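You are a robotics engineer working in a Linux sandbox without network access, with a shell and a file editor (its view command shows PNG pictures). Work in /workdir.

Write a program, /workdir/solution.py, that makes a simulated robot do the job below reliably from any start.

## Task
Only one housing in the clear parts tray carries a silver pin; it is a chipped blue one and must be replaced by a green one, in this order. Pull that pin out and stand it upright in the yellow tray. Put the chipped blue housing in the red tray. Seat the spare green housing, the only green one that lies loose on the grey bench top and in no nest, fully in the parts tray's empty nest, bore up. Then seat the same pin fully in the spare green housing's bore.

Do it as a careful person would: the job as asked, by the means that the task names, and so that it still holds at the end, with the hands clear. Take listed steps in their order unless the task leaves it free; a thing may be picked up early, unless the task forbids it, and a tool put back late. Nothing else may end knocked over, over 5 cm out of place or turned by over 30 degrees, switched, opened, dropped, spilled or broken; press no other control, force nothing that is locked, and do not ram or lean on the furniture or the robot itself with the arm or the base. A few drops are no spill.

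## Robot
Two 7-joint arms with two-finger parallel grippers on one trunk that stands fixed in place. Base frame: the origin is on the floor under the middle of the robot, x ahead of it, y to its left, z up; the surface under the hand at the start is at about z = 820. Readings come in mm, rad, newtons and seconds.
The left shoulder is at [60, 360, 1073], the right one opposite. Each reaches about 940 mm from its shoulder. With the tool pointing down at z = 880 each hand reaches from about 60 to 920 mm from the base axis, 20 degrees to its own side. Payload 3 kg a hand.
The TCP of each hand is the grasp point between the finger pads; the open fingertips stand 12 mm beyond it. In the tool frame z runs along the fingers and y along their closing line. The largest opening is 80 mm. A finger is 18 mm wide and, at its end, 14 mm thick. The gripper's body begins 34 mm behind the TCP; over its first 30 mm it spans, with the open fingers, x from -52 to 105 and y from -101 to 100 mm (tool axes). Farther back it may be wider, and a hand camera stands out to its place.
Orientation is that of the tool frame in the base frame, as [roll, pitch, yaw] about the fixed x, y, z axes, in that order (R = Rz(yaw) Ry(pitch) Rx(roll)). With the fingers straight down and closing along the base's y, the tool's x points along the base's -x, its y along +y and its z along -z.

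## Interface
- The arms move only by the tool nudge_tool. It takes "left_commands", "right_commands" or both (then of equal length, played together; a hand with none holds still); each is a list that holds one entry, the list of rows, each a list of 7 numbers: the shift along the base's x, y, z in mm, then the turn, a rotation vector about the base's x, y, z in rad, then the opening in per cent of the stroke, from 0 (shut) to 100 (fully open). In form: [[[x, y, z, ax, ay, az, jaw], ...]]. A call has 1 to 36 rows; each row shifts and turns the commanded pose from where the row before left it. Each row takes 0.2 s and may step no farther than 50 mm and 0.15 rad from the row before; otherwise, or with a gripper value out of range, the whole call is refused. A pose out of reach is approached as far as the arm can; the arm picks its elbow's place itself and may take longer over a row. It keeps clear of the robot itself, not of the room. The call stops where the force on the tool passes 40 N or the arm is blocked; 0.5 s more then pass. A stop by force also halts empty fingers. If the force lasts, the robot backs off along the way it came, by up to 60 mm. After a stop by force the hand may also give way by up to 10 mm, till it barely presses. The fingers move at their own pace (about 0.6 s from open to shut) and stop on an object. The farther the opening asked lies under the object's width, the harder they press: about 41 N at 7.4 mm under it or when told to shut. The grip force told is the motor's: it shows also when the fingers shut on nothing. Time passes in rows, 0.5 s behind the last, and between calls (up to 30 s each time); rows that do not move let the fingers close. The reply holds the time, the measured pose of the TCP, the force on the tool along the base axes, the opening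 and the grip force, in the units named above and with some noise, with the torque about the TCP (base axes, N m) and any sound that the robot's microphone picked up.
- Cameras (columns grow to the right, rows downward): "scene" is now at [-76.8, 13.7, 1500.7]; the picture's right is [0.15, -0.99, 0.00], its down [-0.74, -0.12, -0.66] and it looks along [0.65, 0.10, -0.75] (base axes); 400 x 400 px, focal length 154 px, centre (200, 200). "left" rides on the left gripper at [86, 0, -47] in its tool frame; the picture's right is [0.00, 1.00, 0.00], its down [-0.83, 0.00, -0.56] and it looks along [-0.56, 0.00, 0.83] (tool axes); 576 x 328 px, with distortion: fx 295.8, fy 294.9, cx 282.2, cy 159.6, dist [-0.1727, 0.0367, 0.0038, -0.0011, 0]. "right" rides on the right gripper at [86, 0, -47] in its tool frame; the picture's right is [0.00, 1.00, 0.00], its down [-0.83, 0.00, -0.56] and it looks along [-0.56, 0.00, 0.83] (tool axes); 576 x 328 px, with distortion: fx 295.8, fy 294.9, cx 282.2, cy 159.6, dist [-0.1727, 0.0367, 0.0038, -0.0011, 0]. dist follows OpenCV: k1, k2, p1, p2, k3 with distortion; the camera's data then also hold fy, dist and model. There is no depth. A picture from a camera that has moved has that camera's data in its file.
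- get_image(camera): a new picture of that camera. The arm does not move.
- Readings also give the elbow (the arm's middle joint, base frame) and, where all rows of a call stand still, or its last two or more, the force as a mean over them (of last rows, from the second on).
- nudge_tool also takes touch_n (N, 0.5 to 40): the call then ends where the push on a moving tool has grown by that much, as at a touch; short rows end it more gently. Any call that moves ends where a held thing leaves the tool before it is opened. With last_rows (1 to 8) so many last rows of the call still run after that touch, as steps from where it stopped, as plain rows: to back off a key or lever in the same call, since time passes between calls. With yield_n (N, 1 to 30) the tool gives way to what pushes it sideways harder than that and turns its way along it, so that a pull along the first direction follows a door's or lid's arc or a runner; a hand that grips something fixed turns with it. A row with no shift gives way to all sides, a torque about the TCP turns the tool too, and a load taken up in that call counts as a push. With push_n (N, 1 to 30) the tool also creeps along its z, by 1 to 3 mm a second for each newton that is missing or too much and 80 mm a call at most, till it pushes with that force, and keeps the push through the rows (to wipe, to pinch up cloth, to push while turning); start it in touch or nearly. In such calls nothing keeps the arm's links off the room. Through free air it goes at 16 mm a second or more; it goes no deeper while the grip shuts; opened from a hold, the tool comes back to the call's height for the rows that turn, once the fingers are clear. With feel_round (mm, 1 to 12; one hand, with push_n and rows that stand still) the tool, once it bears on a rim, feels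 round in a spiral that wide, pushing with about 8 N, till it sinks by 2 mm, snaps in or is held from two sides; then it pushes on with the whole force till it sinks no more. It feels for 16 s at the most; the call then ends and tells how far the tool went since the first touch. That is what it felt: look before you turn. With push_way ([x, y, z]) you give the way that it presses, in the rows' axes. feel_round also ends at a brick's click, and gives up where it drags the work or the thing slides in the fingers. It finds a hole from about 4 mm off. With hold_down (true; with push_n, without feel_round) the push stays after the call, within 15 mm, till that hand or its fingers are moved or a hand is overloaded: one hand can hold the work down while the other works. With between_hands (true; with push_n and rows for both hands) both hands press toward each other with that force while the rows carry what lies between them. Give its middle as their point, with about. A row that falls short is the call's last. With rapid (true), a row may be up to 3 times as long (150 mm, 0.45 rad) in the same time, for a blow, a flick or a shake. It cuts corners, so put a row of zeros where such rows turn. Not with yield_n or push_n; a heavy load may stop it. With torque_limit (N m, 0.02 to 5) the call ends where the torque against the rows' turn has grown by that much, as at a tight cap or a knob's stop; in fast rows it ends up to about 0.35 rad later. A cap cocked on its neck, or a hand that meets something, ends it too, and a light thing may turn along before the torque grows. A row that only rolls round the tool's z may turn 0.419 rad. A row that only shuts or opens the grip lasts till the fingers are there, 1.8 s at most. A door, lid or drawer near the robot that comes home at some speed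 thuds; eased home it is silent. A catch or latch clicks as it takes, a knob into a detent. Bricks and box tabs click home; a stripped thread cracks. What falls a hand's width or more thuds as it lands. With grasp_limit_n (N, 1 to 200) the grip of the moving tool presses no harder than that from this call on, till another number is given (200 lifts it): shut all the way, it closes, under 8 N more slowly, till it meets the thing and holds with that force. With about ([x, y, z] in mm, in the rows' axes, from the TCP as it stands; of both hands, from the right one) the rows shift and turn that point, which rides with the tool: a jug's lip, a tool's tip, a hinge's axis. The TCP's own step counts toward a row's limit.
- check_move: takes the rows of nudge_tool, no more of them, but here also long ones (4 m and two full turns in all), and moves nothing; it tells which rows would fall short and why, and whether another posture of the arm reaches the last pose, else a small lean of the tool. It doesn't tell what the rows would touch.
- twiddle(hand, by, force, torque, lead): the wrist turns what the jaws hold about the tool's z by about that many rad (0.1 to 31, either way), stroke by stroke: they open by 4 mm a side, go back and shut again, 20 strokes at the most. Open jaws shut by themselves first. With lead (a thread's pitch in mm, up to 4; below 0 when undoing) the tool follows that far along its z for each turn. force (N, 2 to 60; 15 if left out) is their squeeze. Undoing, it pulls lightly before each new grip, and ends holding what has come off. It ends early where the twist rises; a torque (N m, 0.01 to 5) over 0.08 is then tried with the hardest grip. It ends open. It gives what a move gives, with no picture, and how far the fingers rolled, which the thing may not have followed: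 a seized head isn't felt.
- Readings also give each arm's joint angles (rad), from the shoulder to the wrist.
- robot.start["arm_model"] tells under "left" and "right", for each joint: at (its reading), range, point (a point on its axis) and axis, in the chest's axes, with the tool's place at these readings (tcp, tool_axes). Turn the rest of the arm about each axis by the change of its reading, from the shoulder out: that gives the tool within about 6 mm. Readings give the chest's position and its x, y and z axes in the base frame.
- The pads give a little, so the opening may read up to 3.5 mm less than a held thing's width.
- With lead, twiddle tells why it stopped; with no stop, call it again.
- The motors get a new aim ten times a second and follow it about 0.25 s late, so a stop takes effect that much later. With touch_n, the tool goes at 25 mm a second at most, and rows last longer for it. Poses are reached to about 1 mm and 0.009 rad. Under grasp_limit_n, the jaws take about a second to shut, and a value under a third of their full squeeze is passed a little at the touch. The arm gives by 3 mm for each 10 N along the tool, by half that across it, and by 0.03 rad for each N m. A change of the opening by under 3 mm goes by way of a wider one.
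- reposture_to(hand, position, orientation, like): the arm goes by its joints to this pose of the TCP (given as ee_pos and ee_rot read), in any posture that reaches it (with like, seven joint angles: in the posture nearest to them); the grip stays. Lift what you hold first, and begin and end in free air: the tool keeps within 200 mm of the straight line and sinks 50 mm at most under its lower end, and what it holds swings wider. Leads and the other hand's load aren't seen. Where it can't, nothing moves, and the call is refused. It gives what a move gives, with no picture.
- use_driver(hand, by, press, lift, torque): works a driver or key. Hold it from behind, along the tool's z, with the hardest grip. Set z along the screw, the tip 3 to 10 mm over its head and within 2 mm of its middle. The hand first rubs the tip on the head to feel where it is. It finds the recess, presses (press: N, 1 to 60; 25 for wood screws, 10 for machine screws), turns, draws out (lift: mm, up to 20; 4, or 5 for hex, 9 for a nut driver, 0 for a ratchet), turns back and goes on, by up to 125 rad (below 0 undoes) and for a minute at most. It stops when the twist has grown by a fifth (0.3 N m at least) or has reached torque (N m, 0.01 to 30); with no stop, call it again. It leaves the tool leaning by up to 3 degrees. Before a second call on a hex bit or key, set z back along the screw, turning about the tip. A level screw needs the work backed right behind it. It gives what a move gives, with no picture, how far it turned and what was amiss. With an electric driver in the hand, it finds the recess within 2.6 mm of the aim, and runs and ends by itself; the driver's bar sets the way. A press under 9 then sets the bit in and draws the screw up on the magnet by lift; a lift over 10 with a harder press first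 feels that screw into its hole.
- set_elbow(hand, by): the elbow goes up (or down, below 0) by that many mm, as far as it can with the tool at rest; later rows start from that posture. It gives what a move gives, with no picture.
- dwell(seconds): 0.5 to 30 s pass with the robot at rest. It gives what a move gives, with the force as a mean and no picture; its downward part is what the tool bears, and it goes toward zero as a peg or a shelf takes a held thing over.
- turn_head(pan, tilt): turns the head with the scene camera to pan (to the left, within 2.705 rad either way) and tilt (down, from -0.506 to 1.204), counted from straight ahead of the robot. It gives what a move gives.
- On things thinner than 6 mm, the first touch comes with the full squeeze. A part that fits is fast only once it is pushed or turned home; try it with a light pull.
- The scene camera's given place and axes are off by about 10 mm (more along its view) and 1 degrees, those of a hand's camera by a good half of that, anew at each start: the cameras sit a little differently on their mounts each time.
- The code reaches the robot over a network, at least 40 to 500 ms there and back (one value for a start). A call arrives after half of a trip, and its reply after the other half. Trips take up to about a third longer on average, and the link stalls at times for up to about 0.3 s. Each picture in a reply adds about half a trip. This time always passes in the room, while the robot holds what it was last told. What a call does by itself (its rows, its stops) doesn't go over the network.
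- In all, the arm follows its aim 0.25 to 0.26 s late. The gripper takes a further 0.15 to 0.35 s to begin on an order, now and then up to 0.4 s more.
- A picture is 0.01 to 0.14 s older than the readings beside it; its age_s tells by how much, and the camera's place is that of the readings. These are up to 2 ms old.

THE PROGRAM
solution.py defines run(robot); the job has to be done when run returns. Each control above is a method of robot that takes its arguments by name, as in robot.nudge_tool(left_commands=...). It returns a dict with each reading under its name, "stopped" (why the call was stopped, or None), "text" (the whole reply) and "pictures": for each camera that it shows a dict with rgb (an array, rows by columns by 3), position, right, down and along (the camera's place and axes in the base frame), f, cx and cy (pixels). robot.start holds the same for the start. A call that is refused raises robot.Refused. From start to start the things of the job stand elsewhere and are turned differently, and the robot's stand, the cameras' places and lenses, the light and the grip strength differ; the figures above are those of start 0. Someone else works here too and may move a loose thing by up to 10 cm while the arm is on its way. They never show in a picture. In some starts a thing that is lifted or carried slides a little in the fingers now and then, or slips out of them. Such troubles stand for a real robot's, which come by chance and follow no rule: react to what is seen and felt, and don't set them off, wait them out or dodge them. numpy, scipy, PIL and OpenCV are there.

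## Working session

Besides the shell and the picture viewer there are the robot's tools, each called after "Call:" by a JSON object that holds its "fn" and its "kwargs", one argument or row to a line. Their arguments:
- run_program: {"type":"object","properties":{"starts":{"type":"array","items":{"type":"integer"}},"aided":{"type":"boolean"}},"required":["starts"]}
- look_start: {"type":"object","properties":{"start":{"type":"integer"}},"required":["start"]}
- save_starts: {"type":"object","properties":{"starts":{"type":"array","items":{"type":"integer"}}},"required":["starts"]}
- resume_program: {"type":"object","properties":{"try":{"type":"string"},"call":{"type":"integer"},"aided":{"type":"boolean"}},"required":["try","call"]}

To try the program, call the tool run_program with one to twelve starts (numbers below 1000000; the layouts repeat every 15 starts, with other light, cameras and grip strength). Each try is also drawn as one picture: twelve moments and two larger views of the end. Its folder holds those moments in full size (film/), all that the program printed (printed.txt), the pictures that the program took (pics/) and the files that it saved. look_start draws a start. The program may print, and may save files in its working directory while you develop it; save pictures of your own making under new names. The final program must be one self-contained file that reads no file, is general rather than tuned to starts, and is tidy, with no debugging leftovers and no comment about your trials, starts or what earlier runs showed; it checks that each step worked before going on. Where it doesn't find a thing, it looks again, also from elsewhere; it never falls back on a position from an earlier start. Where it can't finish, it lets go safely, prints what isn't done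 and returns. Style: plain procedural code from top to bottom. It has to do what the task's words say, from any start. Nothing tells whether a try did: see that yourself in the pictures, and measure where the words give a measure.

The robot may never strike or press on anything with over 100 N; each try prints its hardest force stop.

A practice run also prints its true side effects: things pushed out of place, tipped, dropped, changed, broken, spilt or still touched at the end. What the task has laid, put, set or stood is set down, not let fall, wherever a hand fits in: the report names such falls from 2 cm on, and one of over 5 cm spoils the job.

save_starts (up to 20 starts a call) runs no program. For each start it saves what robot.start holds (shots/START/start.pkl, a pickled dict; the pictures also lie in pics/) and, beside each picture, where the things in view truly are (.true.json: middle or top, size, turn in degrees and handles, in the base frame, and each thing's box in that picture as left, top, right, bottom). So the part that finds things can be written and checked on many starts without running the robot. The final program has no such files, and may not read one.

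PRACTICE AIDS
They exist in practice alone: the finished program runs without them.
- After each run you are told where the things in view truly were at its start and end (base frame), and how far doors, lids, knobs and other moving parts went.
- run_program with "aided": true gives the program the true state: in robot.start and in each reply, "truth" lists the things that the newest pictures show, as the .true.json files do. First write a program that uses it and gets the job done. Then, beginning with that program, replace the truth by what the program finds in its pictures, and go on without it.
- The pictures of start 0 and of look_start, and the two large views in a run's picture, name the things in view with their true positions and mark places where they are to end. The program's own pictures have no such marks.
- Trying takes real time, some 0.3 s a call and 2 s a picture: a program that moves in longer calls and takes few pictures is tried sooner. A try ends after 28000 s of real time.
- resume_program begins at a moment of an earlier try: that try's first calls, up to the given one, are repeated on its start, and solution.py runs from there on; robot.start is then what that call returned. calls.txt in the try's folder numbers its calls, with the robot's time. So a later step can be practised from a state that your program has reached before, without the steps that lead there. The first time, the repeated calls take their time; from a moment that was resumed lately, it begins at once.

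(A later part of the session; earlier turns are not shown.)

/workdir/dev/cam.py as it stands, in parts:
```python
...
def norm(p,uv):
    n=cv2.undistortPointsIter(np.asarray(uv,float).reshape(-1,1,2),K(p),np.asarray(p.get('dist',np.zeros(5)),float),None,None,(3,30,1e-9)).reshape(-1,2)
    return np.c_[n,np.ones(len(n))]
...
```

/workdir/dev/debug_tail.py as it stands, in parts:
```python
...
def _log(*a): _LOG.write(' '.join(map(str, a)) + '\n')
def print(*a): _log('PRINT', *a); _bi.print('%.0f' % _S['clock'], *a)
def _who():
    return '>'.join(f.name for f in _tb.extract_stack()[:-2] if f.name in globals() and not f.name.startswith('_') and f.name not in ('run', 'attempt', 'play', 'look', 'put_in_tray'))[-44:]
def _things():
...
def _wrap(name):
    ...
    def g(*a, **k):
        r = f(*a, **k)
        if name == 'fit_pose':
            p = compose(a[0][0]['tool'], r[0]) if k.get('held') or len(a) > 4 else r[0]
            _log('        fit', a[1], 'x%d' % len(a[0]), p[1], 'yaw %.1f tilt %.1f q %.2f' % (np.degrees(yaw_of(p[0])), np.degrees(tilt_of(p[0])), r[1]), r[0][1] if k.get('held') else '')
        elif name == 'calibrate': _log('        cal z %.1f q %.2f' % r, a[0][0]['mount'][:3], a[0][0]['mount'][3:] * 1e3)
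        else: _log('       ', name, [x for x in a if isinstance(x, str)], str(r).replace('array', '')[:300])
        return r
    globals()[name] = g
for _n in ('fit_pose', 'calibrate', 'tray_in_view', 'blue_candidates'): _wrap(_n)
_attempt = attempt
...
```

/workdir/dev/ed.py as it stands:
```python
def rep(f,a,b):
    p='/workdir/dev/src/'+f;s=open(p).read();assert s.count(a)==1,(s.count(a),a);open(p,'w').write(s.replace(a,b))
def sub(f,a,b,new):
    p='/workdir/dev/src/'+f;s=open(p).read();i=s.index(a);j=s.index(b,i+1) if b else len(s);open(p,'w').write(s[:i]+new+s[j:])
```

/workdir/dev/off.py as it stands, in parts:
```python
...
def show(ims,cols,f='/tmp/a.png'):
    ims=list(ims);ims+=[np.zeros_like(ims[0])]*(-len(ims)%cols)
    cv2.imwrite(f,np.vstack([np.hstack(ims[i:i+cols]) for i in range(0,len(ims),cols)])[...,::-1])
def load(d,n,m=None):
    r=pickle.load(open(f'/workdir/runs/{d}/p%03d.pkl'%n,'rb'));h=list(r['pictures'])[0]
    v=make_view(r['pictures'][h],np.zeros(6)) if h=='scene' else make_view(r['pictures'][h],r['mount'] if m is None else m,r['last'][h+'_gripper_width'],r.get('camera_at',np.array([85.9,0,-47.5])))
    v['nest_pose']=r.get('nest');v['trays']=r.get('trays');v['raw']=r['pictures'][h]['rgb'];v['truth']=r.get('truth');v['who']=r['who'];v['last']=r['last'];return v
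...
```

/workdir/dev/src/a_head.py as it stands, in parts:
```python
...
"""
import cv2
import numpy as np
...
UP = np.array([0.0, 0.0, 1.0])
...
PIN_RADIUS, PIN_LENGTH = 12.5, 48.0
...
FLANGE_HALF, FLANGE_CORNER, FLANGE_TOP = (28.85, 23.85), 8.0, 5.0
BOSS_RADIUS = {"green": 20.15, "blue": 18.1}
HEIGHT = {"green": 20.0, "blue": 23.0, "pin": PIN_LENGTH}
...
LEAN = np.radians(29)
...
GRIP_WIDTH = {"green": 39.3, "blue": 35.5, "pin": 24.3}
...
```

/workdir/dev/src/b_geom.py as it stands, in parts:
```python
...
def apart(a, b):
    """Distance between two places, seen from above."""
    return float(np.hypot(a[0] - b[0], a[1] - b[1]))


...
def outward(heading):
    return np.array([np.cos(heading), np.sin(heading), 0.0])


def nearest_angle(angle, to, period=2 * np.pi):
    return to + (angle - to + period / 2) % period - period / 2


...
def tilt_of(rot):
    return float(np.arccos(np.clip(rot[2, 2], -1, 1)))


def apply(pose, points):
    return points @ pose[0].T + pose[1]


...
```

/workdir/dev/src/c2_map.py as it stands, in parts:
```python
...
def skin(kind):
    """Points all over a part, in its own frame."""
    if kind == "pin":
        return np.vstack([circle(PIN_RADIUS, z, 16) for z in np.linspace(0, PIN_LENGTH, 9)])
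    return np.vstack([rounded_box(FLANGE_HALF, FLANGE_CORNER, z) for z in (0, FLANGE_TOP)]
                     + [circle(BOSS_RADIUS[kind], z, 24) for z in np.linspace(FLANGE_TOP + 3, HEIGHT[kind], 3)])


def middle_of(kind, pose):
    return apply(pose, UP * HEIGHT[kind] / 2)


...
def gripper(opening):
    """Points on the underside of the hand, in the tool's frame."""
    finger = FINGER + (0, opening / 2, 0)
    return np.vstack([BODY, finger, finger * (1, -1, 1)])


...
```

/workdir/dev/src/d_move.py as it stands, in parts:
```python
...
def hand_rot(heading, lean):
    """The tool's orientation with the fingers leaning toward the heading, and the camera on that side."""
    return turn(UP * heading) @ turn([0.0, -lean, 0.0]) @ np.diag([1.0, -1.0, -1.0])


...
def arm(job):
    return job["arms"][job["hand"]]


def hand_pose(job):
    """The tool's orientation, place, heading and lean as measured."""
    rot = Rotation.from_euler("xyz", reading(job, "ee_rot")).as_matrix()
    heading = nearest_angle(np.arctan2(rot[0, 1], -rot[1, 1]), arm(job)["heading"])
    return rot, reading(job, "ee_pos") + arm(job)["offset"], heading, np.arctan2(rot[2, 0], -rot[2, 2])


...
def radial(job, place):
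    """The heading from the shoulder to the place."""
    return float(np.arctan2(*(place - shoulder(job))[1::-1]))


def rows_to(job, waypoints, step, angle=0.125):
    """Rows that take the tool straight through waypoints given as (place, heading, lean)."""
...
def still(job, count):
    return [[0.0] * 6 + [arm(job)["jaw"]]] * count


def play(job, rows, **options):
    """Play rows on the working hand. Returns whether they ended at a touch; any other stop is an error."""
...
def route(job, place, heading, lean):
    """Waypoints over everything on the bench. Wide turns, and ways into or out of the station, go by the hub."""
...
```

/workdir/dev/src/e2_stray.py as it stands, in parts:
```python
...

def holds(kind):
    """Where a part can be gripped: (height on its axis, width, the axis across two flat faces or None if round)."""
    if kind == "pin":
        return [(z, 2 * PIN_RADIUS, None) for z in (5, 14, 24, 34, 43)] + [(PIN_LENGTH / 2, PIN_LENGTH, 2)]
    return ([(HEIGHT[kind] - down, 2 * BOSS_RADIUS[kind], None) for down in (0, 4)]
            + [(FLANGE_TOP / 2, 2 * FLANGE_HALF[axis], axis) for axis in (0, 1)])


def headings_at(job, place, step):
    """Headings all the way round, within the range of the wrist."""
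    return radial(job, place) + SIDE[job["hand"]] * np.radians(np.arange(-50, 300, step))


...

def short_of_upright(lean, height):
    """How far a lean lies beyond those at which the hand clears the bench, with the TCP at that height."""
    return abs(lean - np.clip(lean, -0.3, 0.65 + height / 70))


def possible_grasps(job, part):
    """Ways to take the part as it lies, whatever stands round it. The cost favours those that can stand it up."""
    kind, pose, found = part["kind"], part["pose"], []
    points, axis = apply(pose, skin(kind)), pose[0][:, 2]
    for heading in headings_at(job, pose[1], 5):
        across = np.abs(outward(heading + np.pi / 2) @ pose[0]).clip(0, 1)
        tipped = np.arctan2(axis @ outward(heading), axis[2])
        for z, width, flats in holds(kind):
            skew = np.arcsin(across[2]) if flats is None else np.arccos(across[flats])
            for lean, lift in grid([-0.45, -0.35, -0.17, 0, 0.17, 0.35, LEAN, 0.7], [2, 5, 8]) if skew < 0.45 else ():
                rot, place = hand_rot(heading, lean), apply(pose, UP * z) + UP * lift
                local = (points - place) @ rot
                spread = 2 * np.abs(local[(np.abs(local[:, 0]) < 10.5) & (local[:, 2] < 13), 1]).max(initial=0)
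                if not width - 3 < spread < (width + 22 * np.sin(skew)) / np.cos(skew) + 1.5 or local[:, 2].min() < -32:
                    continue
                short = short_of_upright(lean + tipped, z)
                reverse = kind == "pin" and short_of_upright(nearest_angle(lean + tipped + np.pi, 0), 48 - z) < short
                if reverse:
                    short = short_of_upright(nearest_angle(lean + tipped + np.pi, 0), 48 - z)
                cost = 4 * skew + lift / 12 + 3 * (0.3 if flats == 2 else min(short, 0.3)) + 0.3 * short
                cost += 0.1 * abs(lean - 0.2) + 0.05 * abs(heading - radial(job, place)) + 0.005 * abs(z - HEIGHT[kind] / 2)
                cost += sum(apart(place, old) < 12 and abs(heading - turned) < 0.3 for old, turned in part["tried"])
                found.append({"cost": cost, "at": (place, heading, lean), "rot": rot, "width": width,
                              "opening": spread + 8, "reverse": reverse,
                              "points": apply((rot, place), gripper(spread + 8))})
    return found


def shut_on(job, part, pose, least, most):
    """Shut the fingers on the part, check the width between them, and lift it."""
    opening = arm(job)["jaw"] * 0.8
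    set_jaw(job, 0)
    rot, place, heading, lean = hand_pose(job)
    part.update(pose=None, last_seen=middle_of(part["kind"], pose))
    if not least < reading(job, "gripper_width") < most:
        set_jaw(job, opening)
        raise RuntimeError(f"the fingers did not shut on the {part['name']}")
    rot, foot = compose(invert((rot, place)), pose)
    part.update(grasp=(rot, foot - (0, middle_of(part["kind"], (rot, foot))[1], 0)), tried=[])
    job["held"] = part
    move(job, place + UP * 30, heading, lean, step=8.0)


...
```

```bash
cd /workdir/dev; cat > /tmp/e.py <<'E'
from ed import *
sub('e2_stray.py','def holds','def headings_at','''def holds(kind):
    """Where a part can be gripped: height on its axis, offset from it, width, and the axis across its flats, if any."""
    if kind == "pin":
        return ([(z, 0, 2 * PIN_RADIUS, None) for z in (5, 14, 24, 34, 43)]
                + [(PIN_LENGTH / 2, offset, PIN_LENGTH, 2) for offset in (-3.5, 0, 3.5)])
    return ([(HEIGHT[kind] - down, 0, 2 * BOSS_RADIUS[kind], None) for down in (0, 4)]
            + [(FLANGE_TOP / 2, 0, 2 * FLANGE_HALF[axis], axis) for axis in (0, 1)])


''')
sub('e2_stray.py','def short_of_upright','def shut_on','''def short_of_upright(lean, height):
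    """How far a lean lies beyond those at which the hand clears the bench, with the TCP at that height."""
    lean = nearest_angle(lean, 0.0)
    return abs(lean - np.clip(lean, -0.3, 0.65 + height / 70))


def opening_for(points, width, skew):
    """How far the fingers must open round a part's points in the tool's frame; None if more is in their way."""
    spread = 2 * np.abs(points[(np.abs(points[:, 0]) < 10.5) & (points[:, 2] < 13), 1]).max(initial=0)
    fair = width - 3 < spread < (width + 22 * np.sin(skew)) / np.cos(skew) + 1.5 and points[:, 2].min() > -32
    return spread + 8 if fair else None


def possible_grasps(job, part):
    """Ways to take the part as it lies, whatever stands round it. The cost favours those that can stand it up."""
    kind, pose, found = part["kind"], part["pose"], []
    points, axis = apply(pose, skin(kind)), pose[0][:, 2]
    for heading, (z, offset, width, flats) in product(headings_at(job, pose[1], 5), holds(kind)):
        across = np.abs(outward(heading + np.pi / 2) @ pose[0]).clip(0, 1)
        skew = np.arcsin(across[2]) if flats is None else np.arccos(across[flats])
        tipped = np.arctan2(axis @ outward(heading), axis[2])
        for lean, lift in product((-0.45, -0.35, -0.17, 0, 0.17, 0.35, LEAN, 0.7), (2, 5, 8)) if skew < 0.45 else ():
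            rot, place = hand_rot(heading, lean), apply(pose, UP * z) + UP * lift + offset * outward(heading)
            opening = opening_for((points - place) @ rot, width, skew)
            if opening is None:
                continue
            short = [short_of_upright(lean + tipped, z)]
            short += [short_of_upright(lean + tipped + np.pi, PIN_LENGTH - z)] if kind == "pin" else []
            cost = 4 * skew + lift / 12 + abs(offset) / 20 + 0.1 * abs(lean - 0.2) + abs(z - HEIGHT[kind] / 2) / 200
            cost += 1.2 if flats == 2 else 3 * min(*short, 0.3) + 0.2 * min(short)
            cost += 0.05 * abs(heading - radial(job, place))
            cost += sum(apart(place, old) < 12 and abs(heading - turned) < 0.3 for old, turned in part["tried"])
            found.append({"cost": cost, "at": (place, heading, lean), "rot": rot, "width": width, "opening": opening,
                          "reverse": np.argmin(short) == 1, "points": apply((rot, place), gripper(opening))})
    return found


''')
rep('a_head.py','import cv2','from itertools import product\n\nimport cv2')
E
PYTHONPATH=. python3 /tmp/e.py; python3 t_plan.py | tr -s ' ' | sed -n '3,6p'; cat > h_drop.py <<'E'

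# ---- dev harness: let go of the part somewhere on each main carry
_travel = travel
_DROPS = {}
def travel(job, place, heading, lean=LEAN):
    step = job['todo'][0][0] if job['todo'] else ''
    if not _DROPS:
        _DROPS['rng'] = np.random.default_rng(int(abs(job['robot'].start['left_ee_pos'][0] * 1000)))
    if job['held'] and not job['held']['astray'] and step not in _DROPS and job['held']['kind'] in _KINDS and apart(place, hand_pose(job)[1]) > 120:
        _DROPS[step] = 1
        rows = rows_to(job, route(job, place, heading, lean), 30.0)
        path = np.cumsum(np.linalg.norm(np.array(rows)[:, :2], axis=1) + 3)
        k = int(np.searchsorted(path, _DROPS['rng'].uniform(0, path[-1])))
        rows = [list(r) for r in rows[:k + 2]] + still(job, 1)
        for r in rows[k:]: r[6] = (GRIP_WIDTH[job['held']['kind']] + 12) / 0.8
        _log('DROP', job['held']['kind'])
        for first in range(0, len(rows), 36):
            job['reply'] = job['robot'].nudge_tool(**{job['hand'] + '_commands': [rows[first:first + 36]]})
            arm(job)["heading"] += sum(row[5] for row in rows[first:first + 36]) / 2
            arm(job)["heading"] = hand_pose(job)[2]
        play(job, still(job, 4))
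        raise RuntimeError('harness: did not drop')
    return _travel(job, place, heading, lean)
_KINDS = ('pin', 'blue', 'green')
E
cat > /tmp/e.py <<'E'
s=open('/workdir/dev/debug_tail.py').read()
s=s.replace("""        elif name == 'calibrate'""","""        elif name == 'matches': _log('        matches', a[1]['kind'], ['%.2f %s t%.0f' % (q, middle_of(a[1]['kind'], p), np.degrees(tilt_of(p[0]))) for q, p in r[:3]])
        elif name in ('resting_pose', 'way_into_the_open', 'grasp_heading'): _log('       ', name, r)
        elif name == 'calibrate'""").replace("'blue_candidates'):","'blue_candidates', 'matches', 'resting_pose', 'way_into_the_open', 'grasp_heading'):")
s=s.replace("        if name == 'fit_pose':","        if name == 'fit_pose' and 'reaches' in k: pass\n        elif name == 'fit_pose':")
s=s.replace("'look', 'put_in_tray')","'look', 'put_in_tray', 'travel', 'move', 'pick', 'look_from_above', 'look_from_two_sides')")
open('/workdir/dev/debug_tail.py','w').write(s)
E
python3 /tmp/e.py; ./build.sh dev h_drop.py
```

```text
79 pin (-281, -30, 836.5) (0, 90) n3602 fit42 use42 c1.8 h119 l0 w48/57 at[-2. 3. 24.] -> [ 311. -120. 835.] h169 l1 tilt90 1.6s
79 pin (-214, -30, 836.5) (0, 90) n3602 fit0 use0 drag [-66. 0. 0.] 4.3s
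79 pin (-360, 51, 836.5) (90, 90) n3886 fit11 use3 c3.9 h276 l-10 w25/40 at[-5. 0. 5.] -> [ 311. -120. 838.] h61 l-10 tilt90 1.6s
79 pin (-360, 16, 836.5) (90, 90) n3524 fit2 use2 c2.9 h33 l20 w48/57 at[-8. 3. 24.] -> [ 311. -120. 839.] h172 l1 tilt89 1.6s
1459 /workdir/solution.py
```

Call:
{"fn": "run_program", "kwargs": {
  "starts": [30],
  "aided": true
}}

```text
start 30: the program ran to its end; ended at 2010 s after 793 calls; force stops 0; side effects: none; picture: runs/014_start30/film.png
truly, at the start (base frame, mm): short aluminium pin middle [871.0, 129.0, 911.0], turned -90.0 degrees; hold tray top [453.0, 167.0, 823.0], turned -88.0 degrees; chipped bearing housing middle [871.0, 129.0, 898.0], turned -90.0 degrees; reject tray middle [590.0, -135.0, 837.0], turned -90.0 degrees; spare bearing housing middle [277.0, 145.0, 830.0], turned -66.0 degrees; middle left green nest top [871.0, 129.0, 887.0], turned -90.0 degrees; bore top [277.0, 145.0, 820.0], turned -46.0 degrees; recipe dial middle [555.0, 317.0, 880.0], turned to -45.0 degrees (shut -45.0, open 45.0); beacon switch middle [555.0, 372.0, 880.0], turned to 90.0 degrees (shut 0.0, open 90.0); inspect button middle [555.0, 262.0, 880.0], slid to -0.0 (shut 0.0, open 4.0); camera switch middle [555.0, 425.0, 880.0], turned to 90.0 degrees (shut 0.0, open 90.0); hold tray middle [453.0, 167.0, 839.0], turned -88.0 degrees; aluminium pin middle [533.0, -249.0, 853.0], turned -90.0 degrees; aluminium pin middle [637.0, -249.0, 853.0], turned -90.0 degrees; aluminium pin middle [585.0, -301.0, 853.0], turned -90.0 degrees; pin block middle [585.0, -275.0, 832.0], turned 0.0 degrees
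truly, at the end (base frame, mm): 
truly, parts that move: recipe dial turns from -45 (shut) to 45 (open) degrees: -45 at the start, -45 to -45 on the way, -45 at the end; beacon switch turns from 0 (shut) to 90 (open) degrees: 90 at the start, 90 to 90 on the way, 90 at the end; inspect button slides from 0 (shut) to 4 (open) mm: -0 at the start, -0 to -0 on the way, -0 at the end; camera switch turns from 0 (shut) to 90 (open) degrees: 90 at the start, 90 to 90 on the way, 90 at the end
49 standing the pin in the yellow tray: the pin slipped out of the fingers
220 standing the pin in the yellow tray: the pin slipped out of the fingers
452 standing the pin in the yellow tray: the pin slipped out of the fingers
476 standing the pin in the yellow tray: the pin is no longer where it was
511 standing the pin in the yellow tray: the pin slipped out of the fingers
577 putting the chipped housing in the red tray: the chipped housing slipped out of the fingers
762 putting the chipped housing in the red tray: the chipped housing slipped out of the fingers
893 putting the chipped housing in the red tray: the chipped housing slipped out of the fingers
941 putting the chipped housing in the red tray: the chipped housing slipped out of the fingers
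980 putting the chipped housing in the red tray: the chipped housing slipped out of the fingers
1159 seating the spare housing in the nest: the spare housing slipped out of the fingers
1273 seating the pin in the spare housing: the pin slipped out of the fingers
1480 seating the pin in the spare housing: the hand met something on its way down to the pin
1734 seating the pin in the spare housing: the pin slipped out of the fingers
2010 The job is done.
```

```bash
cd /workdir/dev; cat > ev.sh <<'E'
#!/bin/sh
# ev.sh run : events of the recovery
grep -E -B1 "PRINT|DROP" /workdir/runs/$1/log.txt | grep -v '^--' | sed -E 's/ q \[[^]]*\]//; s/miss \[[^]]*\] //; s/ +/ /g; s/; the commanded.*//' | cut -c1-${2:-170}
E
chmod +x ev.sh; ./ev.sh 014_start30
```

```text
#19 39.8 and_pin_in_yellow_tray>take_standing>shut_on l 4 [871.1 129. 956.7] h-15.3 l29.2 F [-0.6, 0.3, 0.7] w 24.4 
DROP pin
#22 48.7 nd_pin_in_yellow_tray>find_tray>look_down_on l 2 [424. 216.5 979.8] h-50.0 l28.9 F [-0.8, -0.3, -0.1] w 79.8 
PRINT standing the pin in the yellow tray: the pin slipped out of the fingers
#87 220.5 d_pin_in_yellow_tray>take_as_it_lies>shut_on l 2 [403.1 155.3 878.1] h16.1 l-25.9 F [-0.1, 0.4, -0.1] w 80.1 
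PRINT standing the pin in the yellow tray: the pin slipped out of the fingers
#180 452.3 and_pin_in_yellow_tray>take_standing>shut_on l 2 [ 317.2 -121. 896.2] h-61.6 l29.0 F [0.5, 0.5, -0.5] w 80.1 
PRINT standing the pin in the yellow tray: the pin slipped out of the fingers
 fit pin x1 [ 320. -111.8 820. ] yaw 16.2 tilt 0.0 q 0.01 
PRINT standing the pin in the yellow tray: the pin is no longer where it was
#210 511.4 and_pin_in_yellow_tray>take_standing>shut_on l 2 [ 345. -205. 896.] h-63.3 l29.1 F [-0.7, 0.3, 0.1] w 79.9 
PRINT standing the pin in the yellow tray: the pin slipped out of the fingers
#249 570.8 put_blue_in_red_tray>take_standing>shut_on l 4 [869.5 128.9 940.1] h-15.5 l29.3 F [-0.3, -0.1, 0.3] w 35.9 
DROP blue
#252 576.9 put_blue_in_red_tray>find_tray>look_down_on l 2 [677.1 0.6 972.4] h-36.7 l29.0 F [1.0, 1.1, 0.2] w 79.7 
PRINT putting the chipped housing in the red tray: the chipped housing slipped out of the fingers
#317 761.8 put_blue_in_red_tray>set_on_bench l 2 [466.9 38.6 989.3] h-62.9 l29.2 F [-0.3, -0.3, -0.2] w 80.0 
PRINT putting the chipped housing in the red tray: the chipped housing slipped out of the fingers
#373 893.3 put_blue_in_red_tray>set_on_bench l 2 [ 335.3 -111.7 903.5] h18.4 l-25.6 F [-0.2, 0.5, 0.0] w 80.0 
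PRINT putting the chipped housing in the red tray: the chipped housing slipped out of the fingers
#389 940.6 put_blue_in_red_tray>set_on_bench l 2 [ 289.8 -81.2 1026.5] h-62.2 l28.9 F [-0.6, -0.3, -0.3] w 80.0 
PRINT putting the chipped housing in the red tray: the chipped housing slipped out of the fingers
#405 980.1 put_blue_in_red_tray>set_on_bench l 2 [296.3 -23.4 974.1] h-34.9 l-12.9 F [-0.2, 0.9, 0.5] w 79.4 
PRINT putting the chipped housing in the red tray: the chipped housing slipped out of the fingers
#478 1151.4 seat_green_in_nest>take_standing>shut_on l 4 [276.6 144.3 871.1] h-171.0 l29.1 F [0.3, -0.1, -0.3] w 31.1 
DROP green
#482 1159.4 seat_green_in_nest>look_at_nest>look_down_on l 2 [565. 211.2 933. ] h153.3 l29.1 F [0.2, 0.2, 0.3] w 79.8 
PRINT seating the spare housing in the nest: the spare housing slipped out of the fingers
#537 1268.4 seat_pin_in_green>take_standing>shut_on l 4 [444.3 169.3 894.1] h-50.0 l29.3 F [-0.6, -0.8, -0.1] w 24.2 
DROP pin
#540 1273.2 seat_pin_in_green>look_at_nest>look_down_on l 2 [483.8 108. 976.4] h-28.6 l28.7 F [-0.1, 0.2, 0.2] w 80.1 
PRINT seating the pin in the spare housing: the pin slipped out of the fingers
#604 1479.5 seat_pin_in_green>take_as_it_lies l 1 [514. 161.5 894.9] h-126.4 l20.1 F [-0.5, -0.4, -0.1] w 37.5 
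PRINT seating the pin in the spare housing: the hand met something on its way down to the pin
#683 1733.9 seat_pin_in_green>set_on_bench l 2 [509.8 70.2 976.5] h27.9 l22.6 F [-0.4, -0.8, 0.6] w 80.0 
PRINT seating the pin in the spare housing: the pin slipped out of the fingers
#793 2009.5 clear_hands>park l 24 [ 400.8 539.9 1127.8] h59.8 l0.1 F [0.0, -0.3, 0.2] w 46.4 
PRINT The job is done.
```

```bash
cd /workdir/dev; cat > lg.sh <<'E'
#!/bin/sh
# lg.sh run from_call to_call [width]
awk -v a="$2" -v b="$3" '/^#/{n=substr($1,2)+0} n>=a&&n<=b' /workdir/runs/$1/log.txt | sed -E 's/ q \[[^]]*\]//; s/miss \[[^]]*\] //; s/ [a-z_>]*>([a-z_]+) / \1 /; s/ +/ /g; s/; the commanded.*//; s/\.0\b//g' | cut -c1-${4:-150}
E
./lg.sh 014_start30 23 100 | grep -v check_move; grep -c PIC ../runs/014_start30/log.txt; grep -c check_move ../runs/014_start30/log.txt;  ls -la --time-style=full-iso ../runs/014_start30/p00[1-9].pkl | awk '{print $7}' | cut -c1-10 | tr '\n' ' '
```

```text
#23 51.5 locate l 11 [ 486.3 262.8 1022.2] h-12.8 l1.6 F [-0.1, 0, 0.1] w 79.8 
#24 PIC 7 locate short[394, 152, 837] y105 t89 chipp[871, 129, 898] y-90 t0 spare[277, 145, 830] y-66 t0
#25 53.9 locate l 7 [ 439.9 138.4 1021.4] h-30.2 l1.9 F [0.3, 0, 0.1] w 79.8 
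#26 PIC 8 locate short[394, 152, 837] y105 t89 chipp[871, 129, 898] y-90 t0 spare[277, 145, 830] y-66 t0
 matches pin ['0.52 [303.9 141. 843.8] t0', '0.29 [390.2 150.4 843.4] t60', '0.23 [296. 147.9 834.3] t101']
#27 62.4 look_closely l 7 [400.6 131.3 946.6] h-33.8 l-5.3 F [0.2, 0, -0.2] w 79.8 
#28 PIC 9 look_closely short[394, 152, 837] y105 t89 chipp[871, 129, 898] y-90 t0 spare[277, 145, 830] y-66 t0
#29 65.2 look_closely l 9 [324.4 44.1 948.2] h-49.8 l-5.4 F [-0.1, -0.2, 0] w 79.8 
#30 PIC 10 look_closely short[394, 152, 837] y105 t89 chipp[871, 129, 898] y-90 t0 spare[277, 145, 830] y-66 t0
 matches pin ['0.17 [311. 131. 852.4] t22', '0.16 [292. 127.1 834.9] t73', '0.15 [293.3 117.5 849.5] t21']
#31 72 look_closely l 11 [453.3 169.7 946. ] h-25.8 l-5.5 F [-0.2, 0.7, 0.7] w 79.8 
#32 PIC 11 look_closely short[394, 152, 837] y105 t89 chipp[871, 129, 898] y-90 t0 spare[277, 145, 830] y-66 t0
#33 74.9 look_closely l 9 [399.4 83.5 947.1] h-39.1 l-5.3 F [0, -0.5, -0.8] w 79.8 
#34 PIC 12 look_closely short[394, 152, 837] y105 t89 chipp[871, 129, 898] y-90 t0 spare[277, 145, 830] y-66 t0
 tray_in_view ['yellow'] (([444., 171., 824.]), np.float64(0))
 matches pin ['0.36 [393.4 153.3 837.1] t90', '0.15 [394.1 147.1 835.5] t92']
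#35 79.3 locate l 7 [ 440. 136.8 1021.7] h-30.5 l3 F [-0.1, -0.6, 0.1] w 79.8 
#36 PIC 13 locate short[394, 152, 837] y105 t89 chipp[871, 129, 898] y-90 t0 spare[277, 145, 830] y-66 t0
#37 81.7 locate l 7 [ 359.2 35.4 1022.2] h-47.2 l3.1 F [0.2, 0, -0.2] w 79.8 
#38 PIC 14 locate short[394, 152, 837] y105 t89 chipp[871, 129, 898] y-90 t0 spare[277, 145, 830] y-66 t0
 matches pin ['0.44 [392.6 153.7 835.3] t91', '0.24 [395.5 144.8 836. ] t87', '0.21 [301.6 140.7 841.8] t1']
#39 92.9 look_closely l 9 [454.3 173.5 947.5] h-25.2 l-5.6 F [-0.3, 0.6, 0.7] w 79.8 
#40 PIC 15 look_closely short[394, 152, 837] y105 t89 chipp[871, 129, 898] y-90 t0 spare[277, 145, 830] y-66 t0
#41 95.7 look_closely l 9 [401.6 86.3 944.4] h-38.4 l-5.2 F [-0.5, -0.7, -1] w 79.8 
#42 PIC 16 look_closely short[394, 152, 837] y105 t89 chipp[871, 129, 898] y-90 t0 spare[277, 145, 830] y-66 t0
 tray_in_view ['yellow'] (([444., 174., 824.]), np.float64(0))
 matches pin ['0.36 [393.4 153.2 837.1] t90', '0.14 [398.8 144.4 841.2] t92', '0.13 [374.1 184.6 830.1] t93']
#43 102.5 locate l 13 [ 460.7 421.3 1022.5] h8.7 l-5.5 F [0.5, 0.8, 0.3] w 79.8 
#44 PIC 17 locate short[394, 152, 837] y105 t89 chipp[871, 129, 898] y-90 t0 spare[277, 145, 830] y-66 t0
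#45 105.1 locate l 8 [ 456.5 270.9 1022.8] h-12.3 l-5.4 F [-0.2, 1.1, -0.7] w 79.8 
#46 PIC 18 locate short[394, 152, 837] y105 t89 chipp[871, 129, 898] y-90 t0 spare[277, 145, 830] y-66 t0
 matches pin ['0.32 [389.4 146.5 831.7] t92', '0.19 [307.5 164.4 842.6] t20', '0.15 [522.8 224.7 854.9] t75']
#47 114.7 look_closely l 8 [451.8 164.9 946.4] h-26.2 l-5.5 F [-0.1, -0.2, -0.3] w 79.8 
#48 PIC 19 look_closely short[394, 152, 837] y105 t89 chipp[871, 129, 898] y-90 t0 spare[277, 145, 830] y-66 t0
#49 117.4 look_closely l 9 [396.4 79.9 947.1] h-40 l-5.2 F [0.3, -0.2, 0] w 79.8 
#50 PIC 20 look_closely short[394, 152, 837] y105 t89 chipp[871, 129, 898] y-90 t0 spare[277, 145, 830] y-66 t0
 tray_in_view ['yellow'] (([447., 171., 824.]), np.float64(0))
 matches pin ['0.35 [393.1 153.5 836.4] t91', '0.17 [396.5 141.1 840.6] t93']
#51 123.7 locate l 14 [ 572.4 177.7 1021.3] h-19.2 l28.9 F [0.1, -0.2, -0.1] w 79.8 
#52 PIC 21 locate short[394, 152, 837] y105 t89 chipp[871, 129, 898] y-90 t0 spare[277, 145, 830] y-66 t0
#53 126.1 locate l 7 [ 527.1 78.7 1022.7] h-31.2 l29.2 F [-0.6, -0.2, -1.2] w 79.8 
#54 PIC 22 locate short[394, 152, 837] y105 t89 chipp[871, 129, 898] y-90 t0 spare[277, 145, 830] y-66 t0
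 matches pin ['0.22 [618.4 248.9 876.6] t22', '0.20 [568.6 224. 857.5] t130', '0.20 [531.2 217.5 860. ] t2']
#55 136.3 locate l 9 [ 394.1 -63.9 1022.3] h-51.6 l28.8 F [-0.2, 0.8, 0.4] w 79.8 
#56 PIC 23 locate short[394, 152, 837] y105 t89 chipp[871, 129, 898] y-90 t0 spare[277, 145, 830] y-66 t0
#57 138.6 locate l 7 [ 300.7 -121.7 1021.8] h-63.7 l29.2 F [-0.5, 1.3, -0.5] w 79.8 
#58 PIC 24 locate short[394, 152, 837] y105 t89 chipp[871, 129, 898] y-90 t0 spare[277, 145, 830] y-66 t0
 matches pin ['0.17 [529.2 -68.9 850.2] t90']
#59 146.3 locate l 15 [ 593.8 -41. 1020.8] h-36.7 l28.6 F [0.2, 1, 0.2] w 79.8 
#60 PIC 25 locate short[394, 152, 837] y105 t89 chipp[871, 129, 898] y-90 t0 spare[277, 145, 830] y-66 t0
#61 149.9 locate l 13 [ 518.8 -121.9 1023.2] h-46.1 l29.2 F [0.3, 0.2, 0.5] w 79.8 
#62 PIC 26 locate short[394, 152, 837] y105 t89 chipp[871, 129, 898] y-90 t0 spare[277, 145, 830] y-66 t0
 matches pin ['0.39 [757.6 102.1 911.9] t62', '0.23 [734.8 22.1 913.1] t25', '0.22 [746.9 -38.7 912.6] t23']
#63 158.8 look_closely l 5 [ 510.7 70.4 1080.4] h-16.9 l29.2 F [-0.6, -0.6, 0.3] w 79.8 
#64 reposture_to 
#65 164.5 look_closely l 11 [ 729.7 158.3 1014.7] h-16.8 l28.8 F [-0.3, -0.4, -0.1] w 79.8 
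#66 PIC 27 look_closely short[394, 152, 837] y105 t89 chipp[871, 129, 898] y-90 t0 spare[277, 145, 830] y-66 t0
#67 166.7 look_closely l 6 [ 700. 75.5 1015. ] h-23.8 l29.1 F [0.3, 1.3, 0] w 79.8 
#68 PIC 28 look_closely short[394, 152, 837] y105 t89 chipp[871, 129, 898] y-90 t0 spare[277, 145, 830] y-66 t0
 matches pin ['0.25 [766.7 91.6 914.2] t93', '0.16 [779.6 63.8 913.7] t23']
#69 174 locate l 7 [ 778.7 137. 1091. ] h-17.6 l29 F [0.2, -0.5, -0.3] w 79.8 
#70 PIC 29 locate short[394, 152, 837] y105 t89 chipp[871, 129, 898] y-90 t0 spare[277, 145, 830] y-66 t0
#71 176.3 locate l 7 [ 738.6 33.2 1091.5] h-25.4 l29.1 F [0.2, 0.2, 0.1] w 79.8 
#72 PIC 30 locate short[394, 152, 837] y105 t89 chipp[871, 129, 898] y-90 t0 spare[277, 145, 830] y-66 t0
 matches pin ['0.44 [942.2 118.4 930.4] t25', '0.38 [775.3 -9.2 898.3] t87', '0.37 [866.3 -9. 899.2] t91']
#73 186.9 look_closely l 9 [ 867.8 183.3 1013.9] h-12.4 l28.8 F [-0.5, 0.1, 0] w 79.8 
#74 PIC 31 look_closely short[394, 152, 837] y105 t89 chipp[871, 129, 898] y-90 t0 spare[277, 145, 830] y-66 t0
#75 189.1 look_closely l 6 [ 844.8 99.2 1015.3] h-18.3 l29.3 F [-0.1, -0.1, 0.7] w 79.8 
#76 PIC 32 look_closely short[394, 152, 837] y105 t89 chipp[871, 129, 898] y-90 t0 spare[277, 145, 830] y-66 t0
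 matches pin ['0.24 [962.1 71.3 912.2] t23']
#77 195.8 look_closely l 7 [ 754.1 49.4 1015.2] h-23.7 l28.6 F [0.2, -0.2, -0.8] w 79.8 
#78 PIC 33 look_closely short[394, 152, 837] y105 t89 chipp[871, 129, 898] y-90 t0 spare[277, 145, 830] y-66 t0
#79 198 look_closely l 6 [ 715. -28.5 1015.6] h-30.7 l29.2 F [0.2, 0.1, 0.4] w 79.8 
#80 PIC 34 look_closely short[394, 152, 837] y105 t89 chipp[871, 129, 898] y-90 t0 spare[277, 145, 830] y-66 t0
 matches pin ['0.28 [771.8 -49.7 903.9] t76', '0.24 [769.8 9. 911.2] t102', '0.17 [766.8 24. 935.2] t20']
#82 212.1 take_as_it_lies l 23 [425.6 160.8 891.5] h15.3 l-25.6 F [0.3, -0.2, -0.7] w 33.4 
#83 213 settle l 1 [419.3 159. 878.8] h15.6 l-26 F [0, 0.7, 0.4] w 33.4 
#84 215.9 take_as_it_lies l 11 [403.2 155.3 842. ] h15.7 l-25.6 F [0, -0.7, -0.1] w 33.4 
#85 217.4 set_jaw l 2 [403.3 155.5 842.1] h15.7 l-25.6 F [0.9, 0.3, 0.3] w 24.2 
#86 218.9 shut_on l 4 [403.1 155.4 873. ] h16 l-25.4 F [0.3, 0.1, 0.2] w 0 
#87 220.5 shut_on l 2 [403.1 155.3 878.1] h16.1 l-25.9 F [-0.1, 0.4, -0.1] w 80.1 
PRINT standing the pin in the yellow tray: the pin slipped out of the fingers
#88 224 locate l 14 [ 467.5 191.8 1021.8] h-22.6 l3.1 F [0, 0.5, -0.4] w 80.1 
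#89 PIC 35 locate short[383, 146, 837] y143 t89 chipp[871, 129, 898] y-90 t0 spare[277, 145, 830] y-66 t0
#90 226.4 locate l 7 [ 402.6 81. 1022.8] h-39.1 l3.1 F [-0.2, -0.2, 0] w 80.1 
#91 PIC 36 locate short[383, 146, 837] y143 t89 chipp[871, 129, 898] y-90 t0 spare[277, 145, 830] y-66 t0
 matches pin ['0.45 [382.7 146.9 836.3] t91', '0.30 [296.3 134.4 842.8] t4', '0.24 [302.1 143.1 847.7] t22']
#92 237.7 look_closely l 8 [447.3 166.3 946.8] h-26.8 l-5.3 F [-0.6, -0.9, 1.2] w 80.1 
#93 PIC 37 look_closely short[383, 146, 837] y143 t89 chipp[871, 129, 898] y-90 t0 spare[277, 145, 830] y-66 t0
#94 240.5 look_closely l 9 [392.3 77.3 947.2] h-40 l-5.3 F [0.4, -0.3, 0.2] w 80.1 
#95 PIC 38 look_closely short[383, 146, 837] y143 t89 chipp[871, 129, 898] y-90 t0 spare[277, 145, 830] y-66 t0
 tray_in_view ['yellow'] (([447., 171., 824.]), np.float64(0))
 matches pin ['0.13 [395.8 131.4 845.5] t120']
#96 245.5 look_closely l 7 [393.5 119. 945.6] h-35.8 l-5.6 F [-0.5, 0.3, 0.5] w 80.1 
#97 PIC 39 look_closely short[383, 146, 837] y143 t89 chipp[871, 129, 898] y-90 t0 spare[277, 145, 830] y-66 t0
#98 248.2 look_closely l 9 [315.1 36.5 947.4] h-51.7 l-5.4 F [0.2, -0.7, -0.2] w 80.1 
#99 PIC 40 look_closely short[383, 146, 837] y143 t89 chipp[871, 129, 898] y-90 t0 spare[277, 145, 830] y-66 t0
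 matches pin ['0.16 [290.7 122.9 838.1] t103', '0.15 [312. 126.9 854.7] t22', '0.12 [291.7 115.4 849.6] t22']
#100 254.1 locate l 9 [ 438.5 137.2 1022.5] h-30.4 l3.2 F [-0.6, 0.2, 0] w 80.1 
287
21
21:46:40.0 21:46:46.7 21:46:50.6 21:46:52.8 21:47:05.9 21:47:08.8 21:47:25.1 21:47:27.4 21:47:39.5 
```

```bash
cd /workdir/dev; cat > /tmp/t6.py <<'E'
exec(open('off.py').read())
d='014_start30'
show([load(d,n)['raw'] for n in (7,8,11,12,37,38)],2)
print(load(d,12)['mount'])
E
python3 /tmp/t6.py
```

```text
[-4.97  5.04 -0.6   0.01 -0.   -0.  ]
```

View /tmp/a.png

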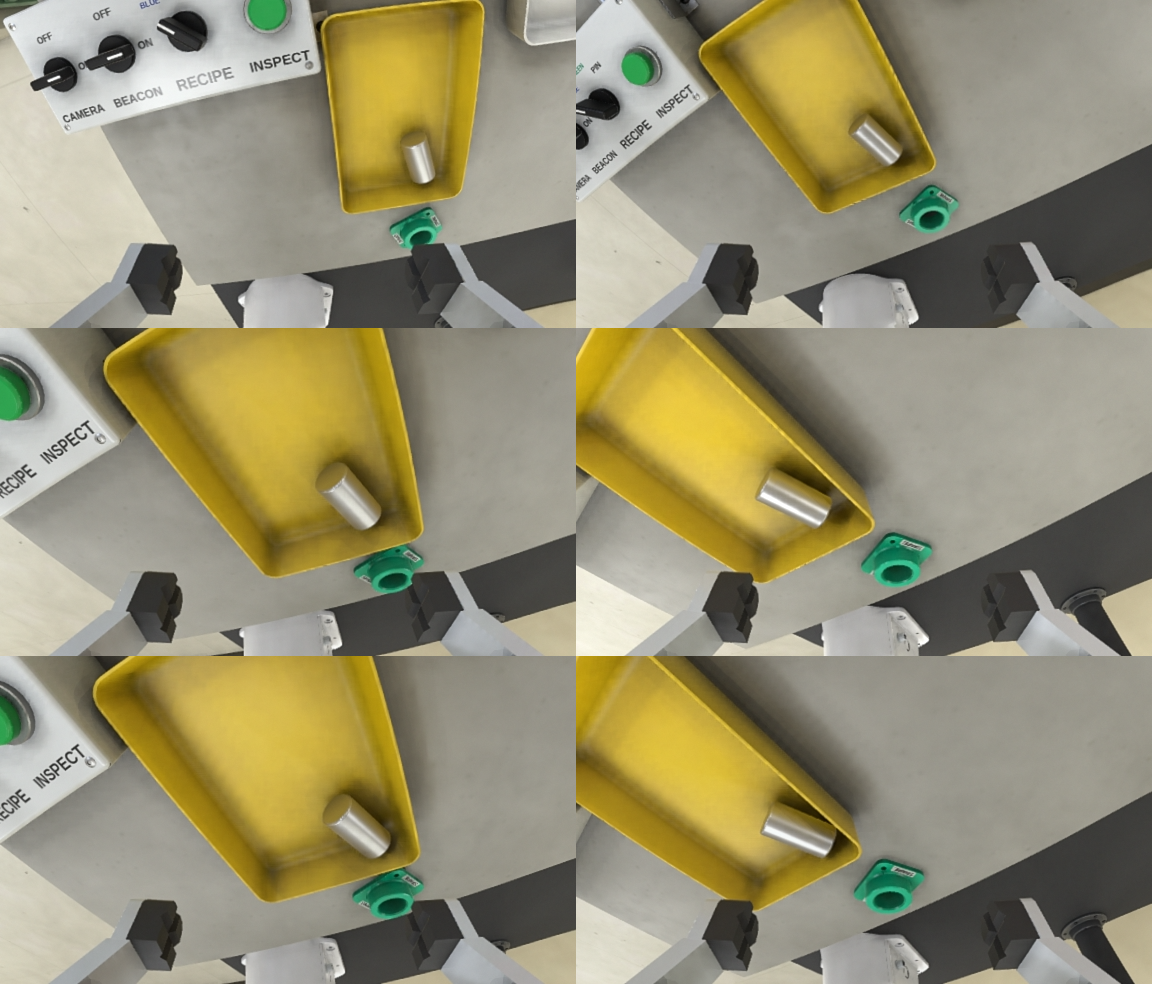

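```bash
cd /workdir/dev; for r in "311 317" "366 373" "384 389" "400 405" "474 478" "676 683"; do ./lg.sh 014_start30 $r | grep -v -E "check_move|look_closely l|tray_in" | sed -E 's/ F \[[^]]*\]//; s/short\[[^]]*\] y[-0-9]* t[0-9]* (chipp)/\1/' | cut -c1-130; echo; done; for d in ../runs/010_start{0,1,2,3,4,14}; do ls -l --time-style=full-iso $d/p???.pkl | awk '{print substr($7,1,8)}' | sed -n '1p;$p' | tr '\n' ' '; echo; done
```

```text
#311 748.3 take_as_it_lies l 10 [700.6 67.5 846.5] h0.6 l29.1 w 67.9 
#312 750.3 set_jaw l 2 [700.7 67. 846.4] h0.5 l29 w 57.8 
#313 751.8 shut_on l 4 [701. 66.7 877. ] h0.5 l29 w 57.8 
#314 757.7 set_on_bench l 24 [ 289.5 -79.2 1020.2] h-62 l28.8 w 57.8 
#315 PIC 121 set_on_bench chipp[285, -72, 1014] y-145 t108 spare[277, 145, 830] y-66 t0
 resting_pose (array([ 310.8, -120. , 846.8]), np.float64(3.3197051710440677), np.float64(0.41000000000000075))
#316 760.7 set_on_bench l 36 [468.9 41. 982.2] h-62.6 l29.1 w 0.1 10 (left hand): the held thing left the tool; ['heard: thud']
#317 761.8 set_on_bench l 2 [466.9 38.6 989.3] h-62.9 l29.2 w 80 
PRINT putting the chipped housing in the red tray: the chipped housing slipped out of the fingers

#367 883.2 take_as_it_lies l 22 [ 357.4 -105.7 888.4] h18.4 l-25.8 w 44.4 
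#368 884.1 settle l 1 [ 351.1 -106.4 877.6] h18.4 l-25.9 w 44.4 
#369 887 take_as_it_lies l 11 [ 335.1 -111.1 841.2] h18.4 l-25.9 w 44.4 
#370 889 set_jaw l 2 [ 334.8 -111. 841.6] h18.4 l-25.6 w 35.9 
#371 890.5 shut_on l 4 [ 334.4 -111.1 871.8] h18.4 l-25.6 w 37.1 
#372 891.7 set_on_bench l 21 [ 335.8 -111.2 899. ] h18.4 l-25.6 w 0 3 (left hand): the held thing left the tool; 
#373 893.3 set_on_bench l 2 [ 335.3 -111.7 903.5] h18.4 l-25.6 w 80 
PRINT putting the chipped housing in the red tray: the chipped housing slipped out of the fingers

#384 927.7 settle l 2 [ 346. -116.2 877.2] h17.6 l-25.6 w 44.2 
#385 930.5 take_as_it_lies l 11 [ 329.5 -122.7 840. ] h17.6 l-25.5 w 44.2 
#386 932.3 set_jaw l 2 [ 330. -122.7 839.9] h17.6 l-26 w 36.4 
#387 933.8 shut_on l 4 [ 329.8 -122.3 870.2] h17.3 l-25.6 w 36.4 
#388 939 set_on_bench l 21 [ 289.5 -80.7 1020.6] h-62.2 l29 w 0.1 21 (left hand): the held thing left the tool; ['heard: thud']
#389 940.6 set_on_bench l 2 [ 289.8 -81.2 1026.5] h-62.2 l28.9 w 80 
PRINT putting the chipped housing in the red tray: the chipped housing slipped out of the fingers

#400 970.1 settle l 2 [313.4 -12.8 878.8] h-26.8 l-26 w 55.7 
#401 973 take_as_it_lies l 11 [297.7 -6.2 842.5] h-26.6 l-25.6 w 55.7 
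#402 975 set_jaw l 2 [297.8 -6.1 842.4] h-26.6 l-25.6 w 47.5 
#403 976.5 shut_on l 4 [298.2 -6.1 872. ] h-26.9 l-25.4 w 47.5 
#404 978.5 set_on_bench l 17 [295.7 -23.6 968.2] h-34.9 l-12.9 w 0 7 (left hand): the held thing left the tool; 
#405 980.1 set_on_bench l 2 [296.3 -23.4 974.1] h-34.9 l-12.9 w 79.4 
PRINT putting the chipped housing in the red tray: the chipped housing slipped out of the fingers

#474 PIC 165 look_again chipp[590, -135, 835] y-51 t0 spare[277, 145, 830] y-66 t0
 fit green x1 [276.6 144.5 820. ] yaw 114.9 tilt 0 q 0.75 
#475 1146.5 settle l 1 [276.9 144.4 847.7] h-171.4 l28.8 w 52.4 
#476 1148 take_standing l 4 [276.8 144.3 841.5] h-171.4 l28.8 w 52.4 
#477 1150 set_jaw l 2 [276.9 144.6 841.8] h-171.3 l28.8 w 40 
#478 1151.4 shut_on l 4 [276.6 144.3 871.1] h-171 l29.1 w 31.1 
DROP green

#677 1721.7 take_as_it_lies l 14 [482.2 162.6 893.8] h-1.4 l28.8 w 61.1 
#678 1722.8 settle l 2 [489. 165. 879.2] h-1.2 l28.8 w 61.1 
#679 1725.7 take_as_it_lies l 10 [508.8 163. 844.5] h-1.3 l29.2 w 61.1 
#680 1727.7 set_jaw l 2 [508.7 163. 844.5] h-1.2 l29.2 w 52.1 
#681 1729.3 shut_on l 4 [508.4 163.6 874.6] h-1.2 l29.2 w 52.1 
 resting_pose (array([ 310.8, -120. , 840.1]), np.float64(2.200208938224529), np.float64(0.4700000000000008))
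#682 1732.8 set_on_bench l 36 [510. 69.4 971.3] h27.9 l22.6 w 0 14 (left hand): the held thing left the tool; ['heard: thud']
#683 1733.9 set_on_bench l 2 [509.8 70.2 976.5] h27.9 l22.6 w 80 
PRINT seating the pin in the spare housing: the pin slipped out of the fingers

20:46:40 20:51:11 
20:46:42 20:49:40 
20:46:39 20:51:42 
20:46:33 20:51:58 
20:46:08 20:49:51 
20:45:48 20:50:49 
```

```bash
cd /workdir/dev; ./lg.sh 014_start30 595 604 190 | grep -v -E "look_closely l|tray_in" ; grep -E "^#60[1-4] " ../runs/014_start30/log.txt | grep -o "miss \[[^]]*\]\|q \[.*" | cut -c1-120; grep -E "matches (green|blue)" ../runs/014_start30/log.txt | sed 's/  */ /g' | cut -c1-100 | head -30; grep -c draw_into ../runs/014_start30/log.txt
```

```text
#596 PIC 210 look_closely short[510, 164, 838] y160 t89 chipp[590, -135, 835] y-51 t0 spare[871, 129, 897] y90 t0
#598 PIC 211 look_closely short[510, 164, 838] y160 t89 chipp[590, -135, 835] y-51 t0 spare[871, 129, 897] y90 t0
 matches pin ['0.17 [ 593.7 -129.1 866.8] t24', '0.17 [ 578.9 -122.9 832.9] t76', '0.14 [ 602.6 -129. 833.1] t105']
#599 check_move every row is in reach
#600 1471.5 take_as_it_lies l 36 [510.4 67.9 974.5] h169.4 l22.1 F [1, 0.6, 0.3] w 37.3 
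#601 1475.9 take_as_it_lies l 18 [513.8 161.6 893.8] h-126.3 l20.1 F [0.3, -0.6, 0.8] w 37.3 
#602 1476.7 settle l 1 [511.9 158.2 882.2] h-126.3 l20.1 F [-0.5, 0.3, 0.3] w 37.3 
#603 1478.6 take_as_it_lies l 11 [507.9 154.6 869.8] h-126 l19.8 F [-0.3, 0.1, 1.2] w 37.3 6 (left hand): TOUCH
#604 1479.5 take_as_it_lies l 1 [514. 161.5 894.9] h-126.4 l20.1 F [-0.5, -0.4, -0.1] w 37.5 
PRINT seating the pin in the spare housing: the hand met something on its way down to the pin
miss [-0.1  0.7 -1.2]
q [-1.6 -0.5  1.9  2.3  1.   1.1  0.6]  
miss [0.8 0.2 0.9]
q [-1.7 -0.6  2.   2.3  1.   1.1  0.6]  
miss [ 4.9  7.7 26.1]
q [-1.7 -0.6  2.   2.3  1.   1.1  0.6] 6 (left hand): TOUCH; the commanded pose now  
miss [-0.1 -0.7 -0.4]
q [-1.6 -0.5  1.9  2.3  1.   1.1  0.6]  
 matches blue ['0.38 [702.9 73.5 841.8] t105']
 matches blue ['0.38 [701.5 73.8 838.1] t99']
 matches blue ['0.49 [702.8 74.4 842.3] t105']
 matches blue ['0.41 [701.5 74.2 838.2] t99']
 matches blue ['0.38 [703.8 75.6 838.5] t104']
 matches blue ['0.20 [707.1 84.1 840.7] t113']
 matches blue ['0.28 [703.4 74.3 842.1] t108']
 matches blue ['0.08 [707. 74.2 859. ] t51']
 matches blue []
 matches blue []
 matches blue []
 matches blue ['0.45 [692.6 67.1 841.2] t109']
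 matches blue ['0.54 [334.2 7.2 832.1] t180']
 matches blue ['0.56 [334.7 7.5 832.6] t180']
 matches blue ['0.57 [361.7 -97. 832.7] t178']
 matches blue ['0.59 [ 328.5 -113.7 841.3] t108']
 matches blue ['0.59 [ 322.7 -123.4 841.9] t108']
 matches blue ['0.51 [ 323.4 -123.3 840.9] t105']
 matches blue ['0.56 [298.1 -4.7 832.7] t179']
 matches blue ['0.56 [298. -4.2 831.9] t180']
 matches blue ['0.60 [315.4 -41.4 841. ] t108']
 matches blue ['0.62 [315.7 -41.5 841.7] t108']
 matches blue ['0.56 [ 305.8 -125.7 831.2] t1']
 matches green ['0.64 [276.6 145.8 830.3] t0']
 matches green ['0.62 [277.2 145.7 830.5] t1']
 matches green []
 matches green ['0.65 [276. 145.7 830.1] t0']
 matches green ['0.62 [276.3 145.7 830.3] t0']
8
```

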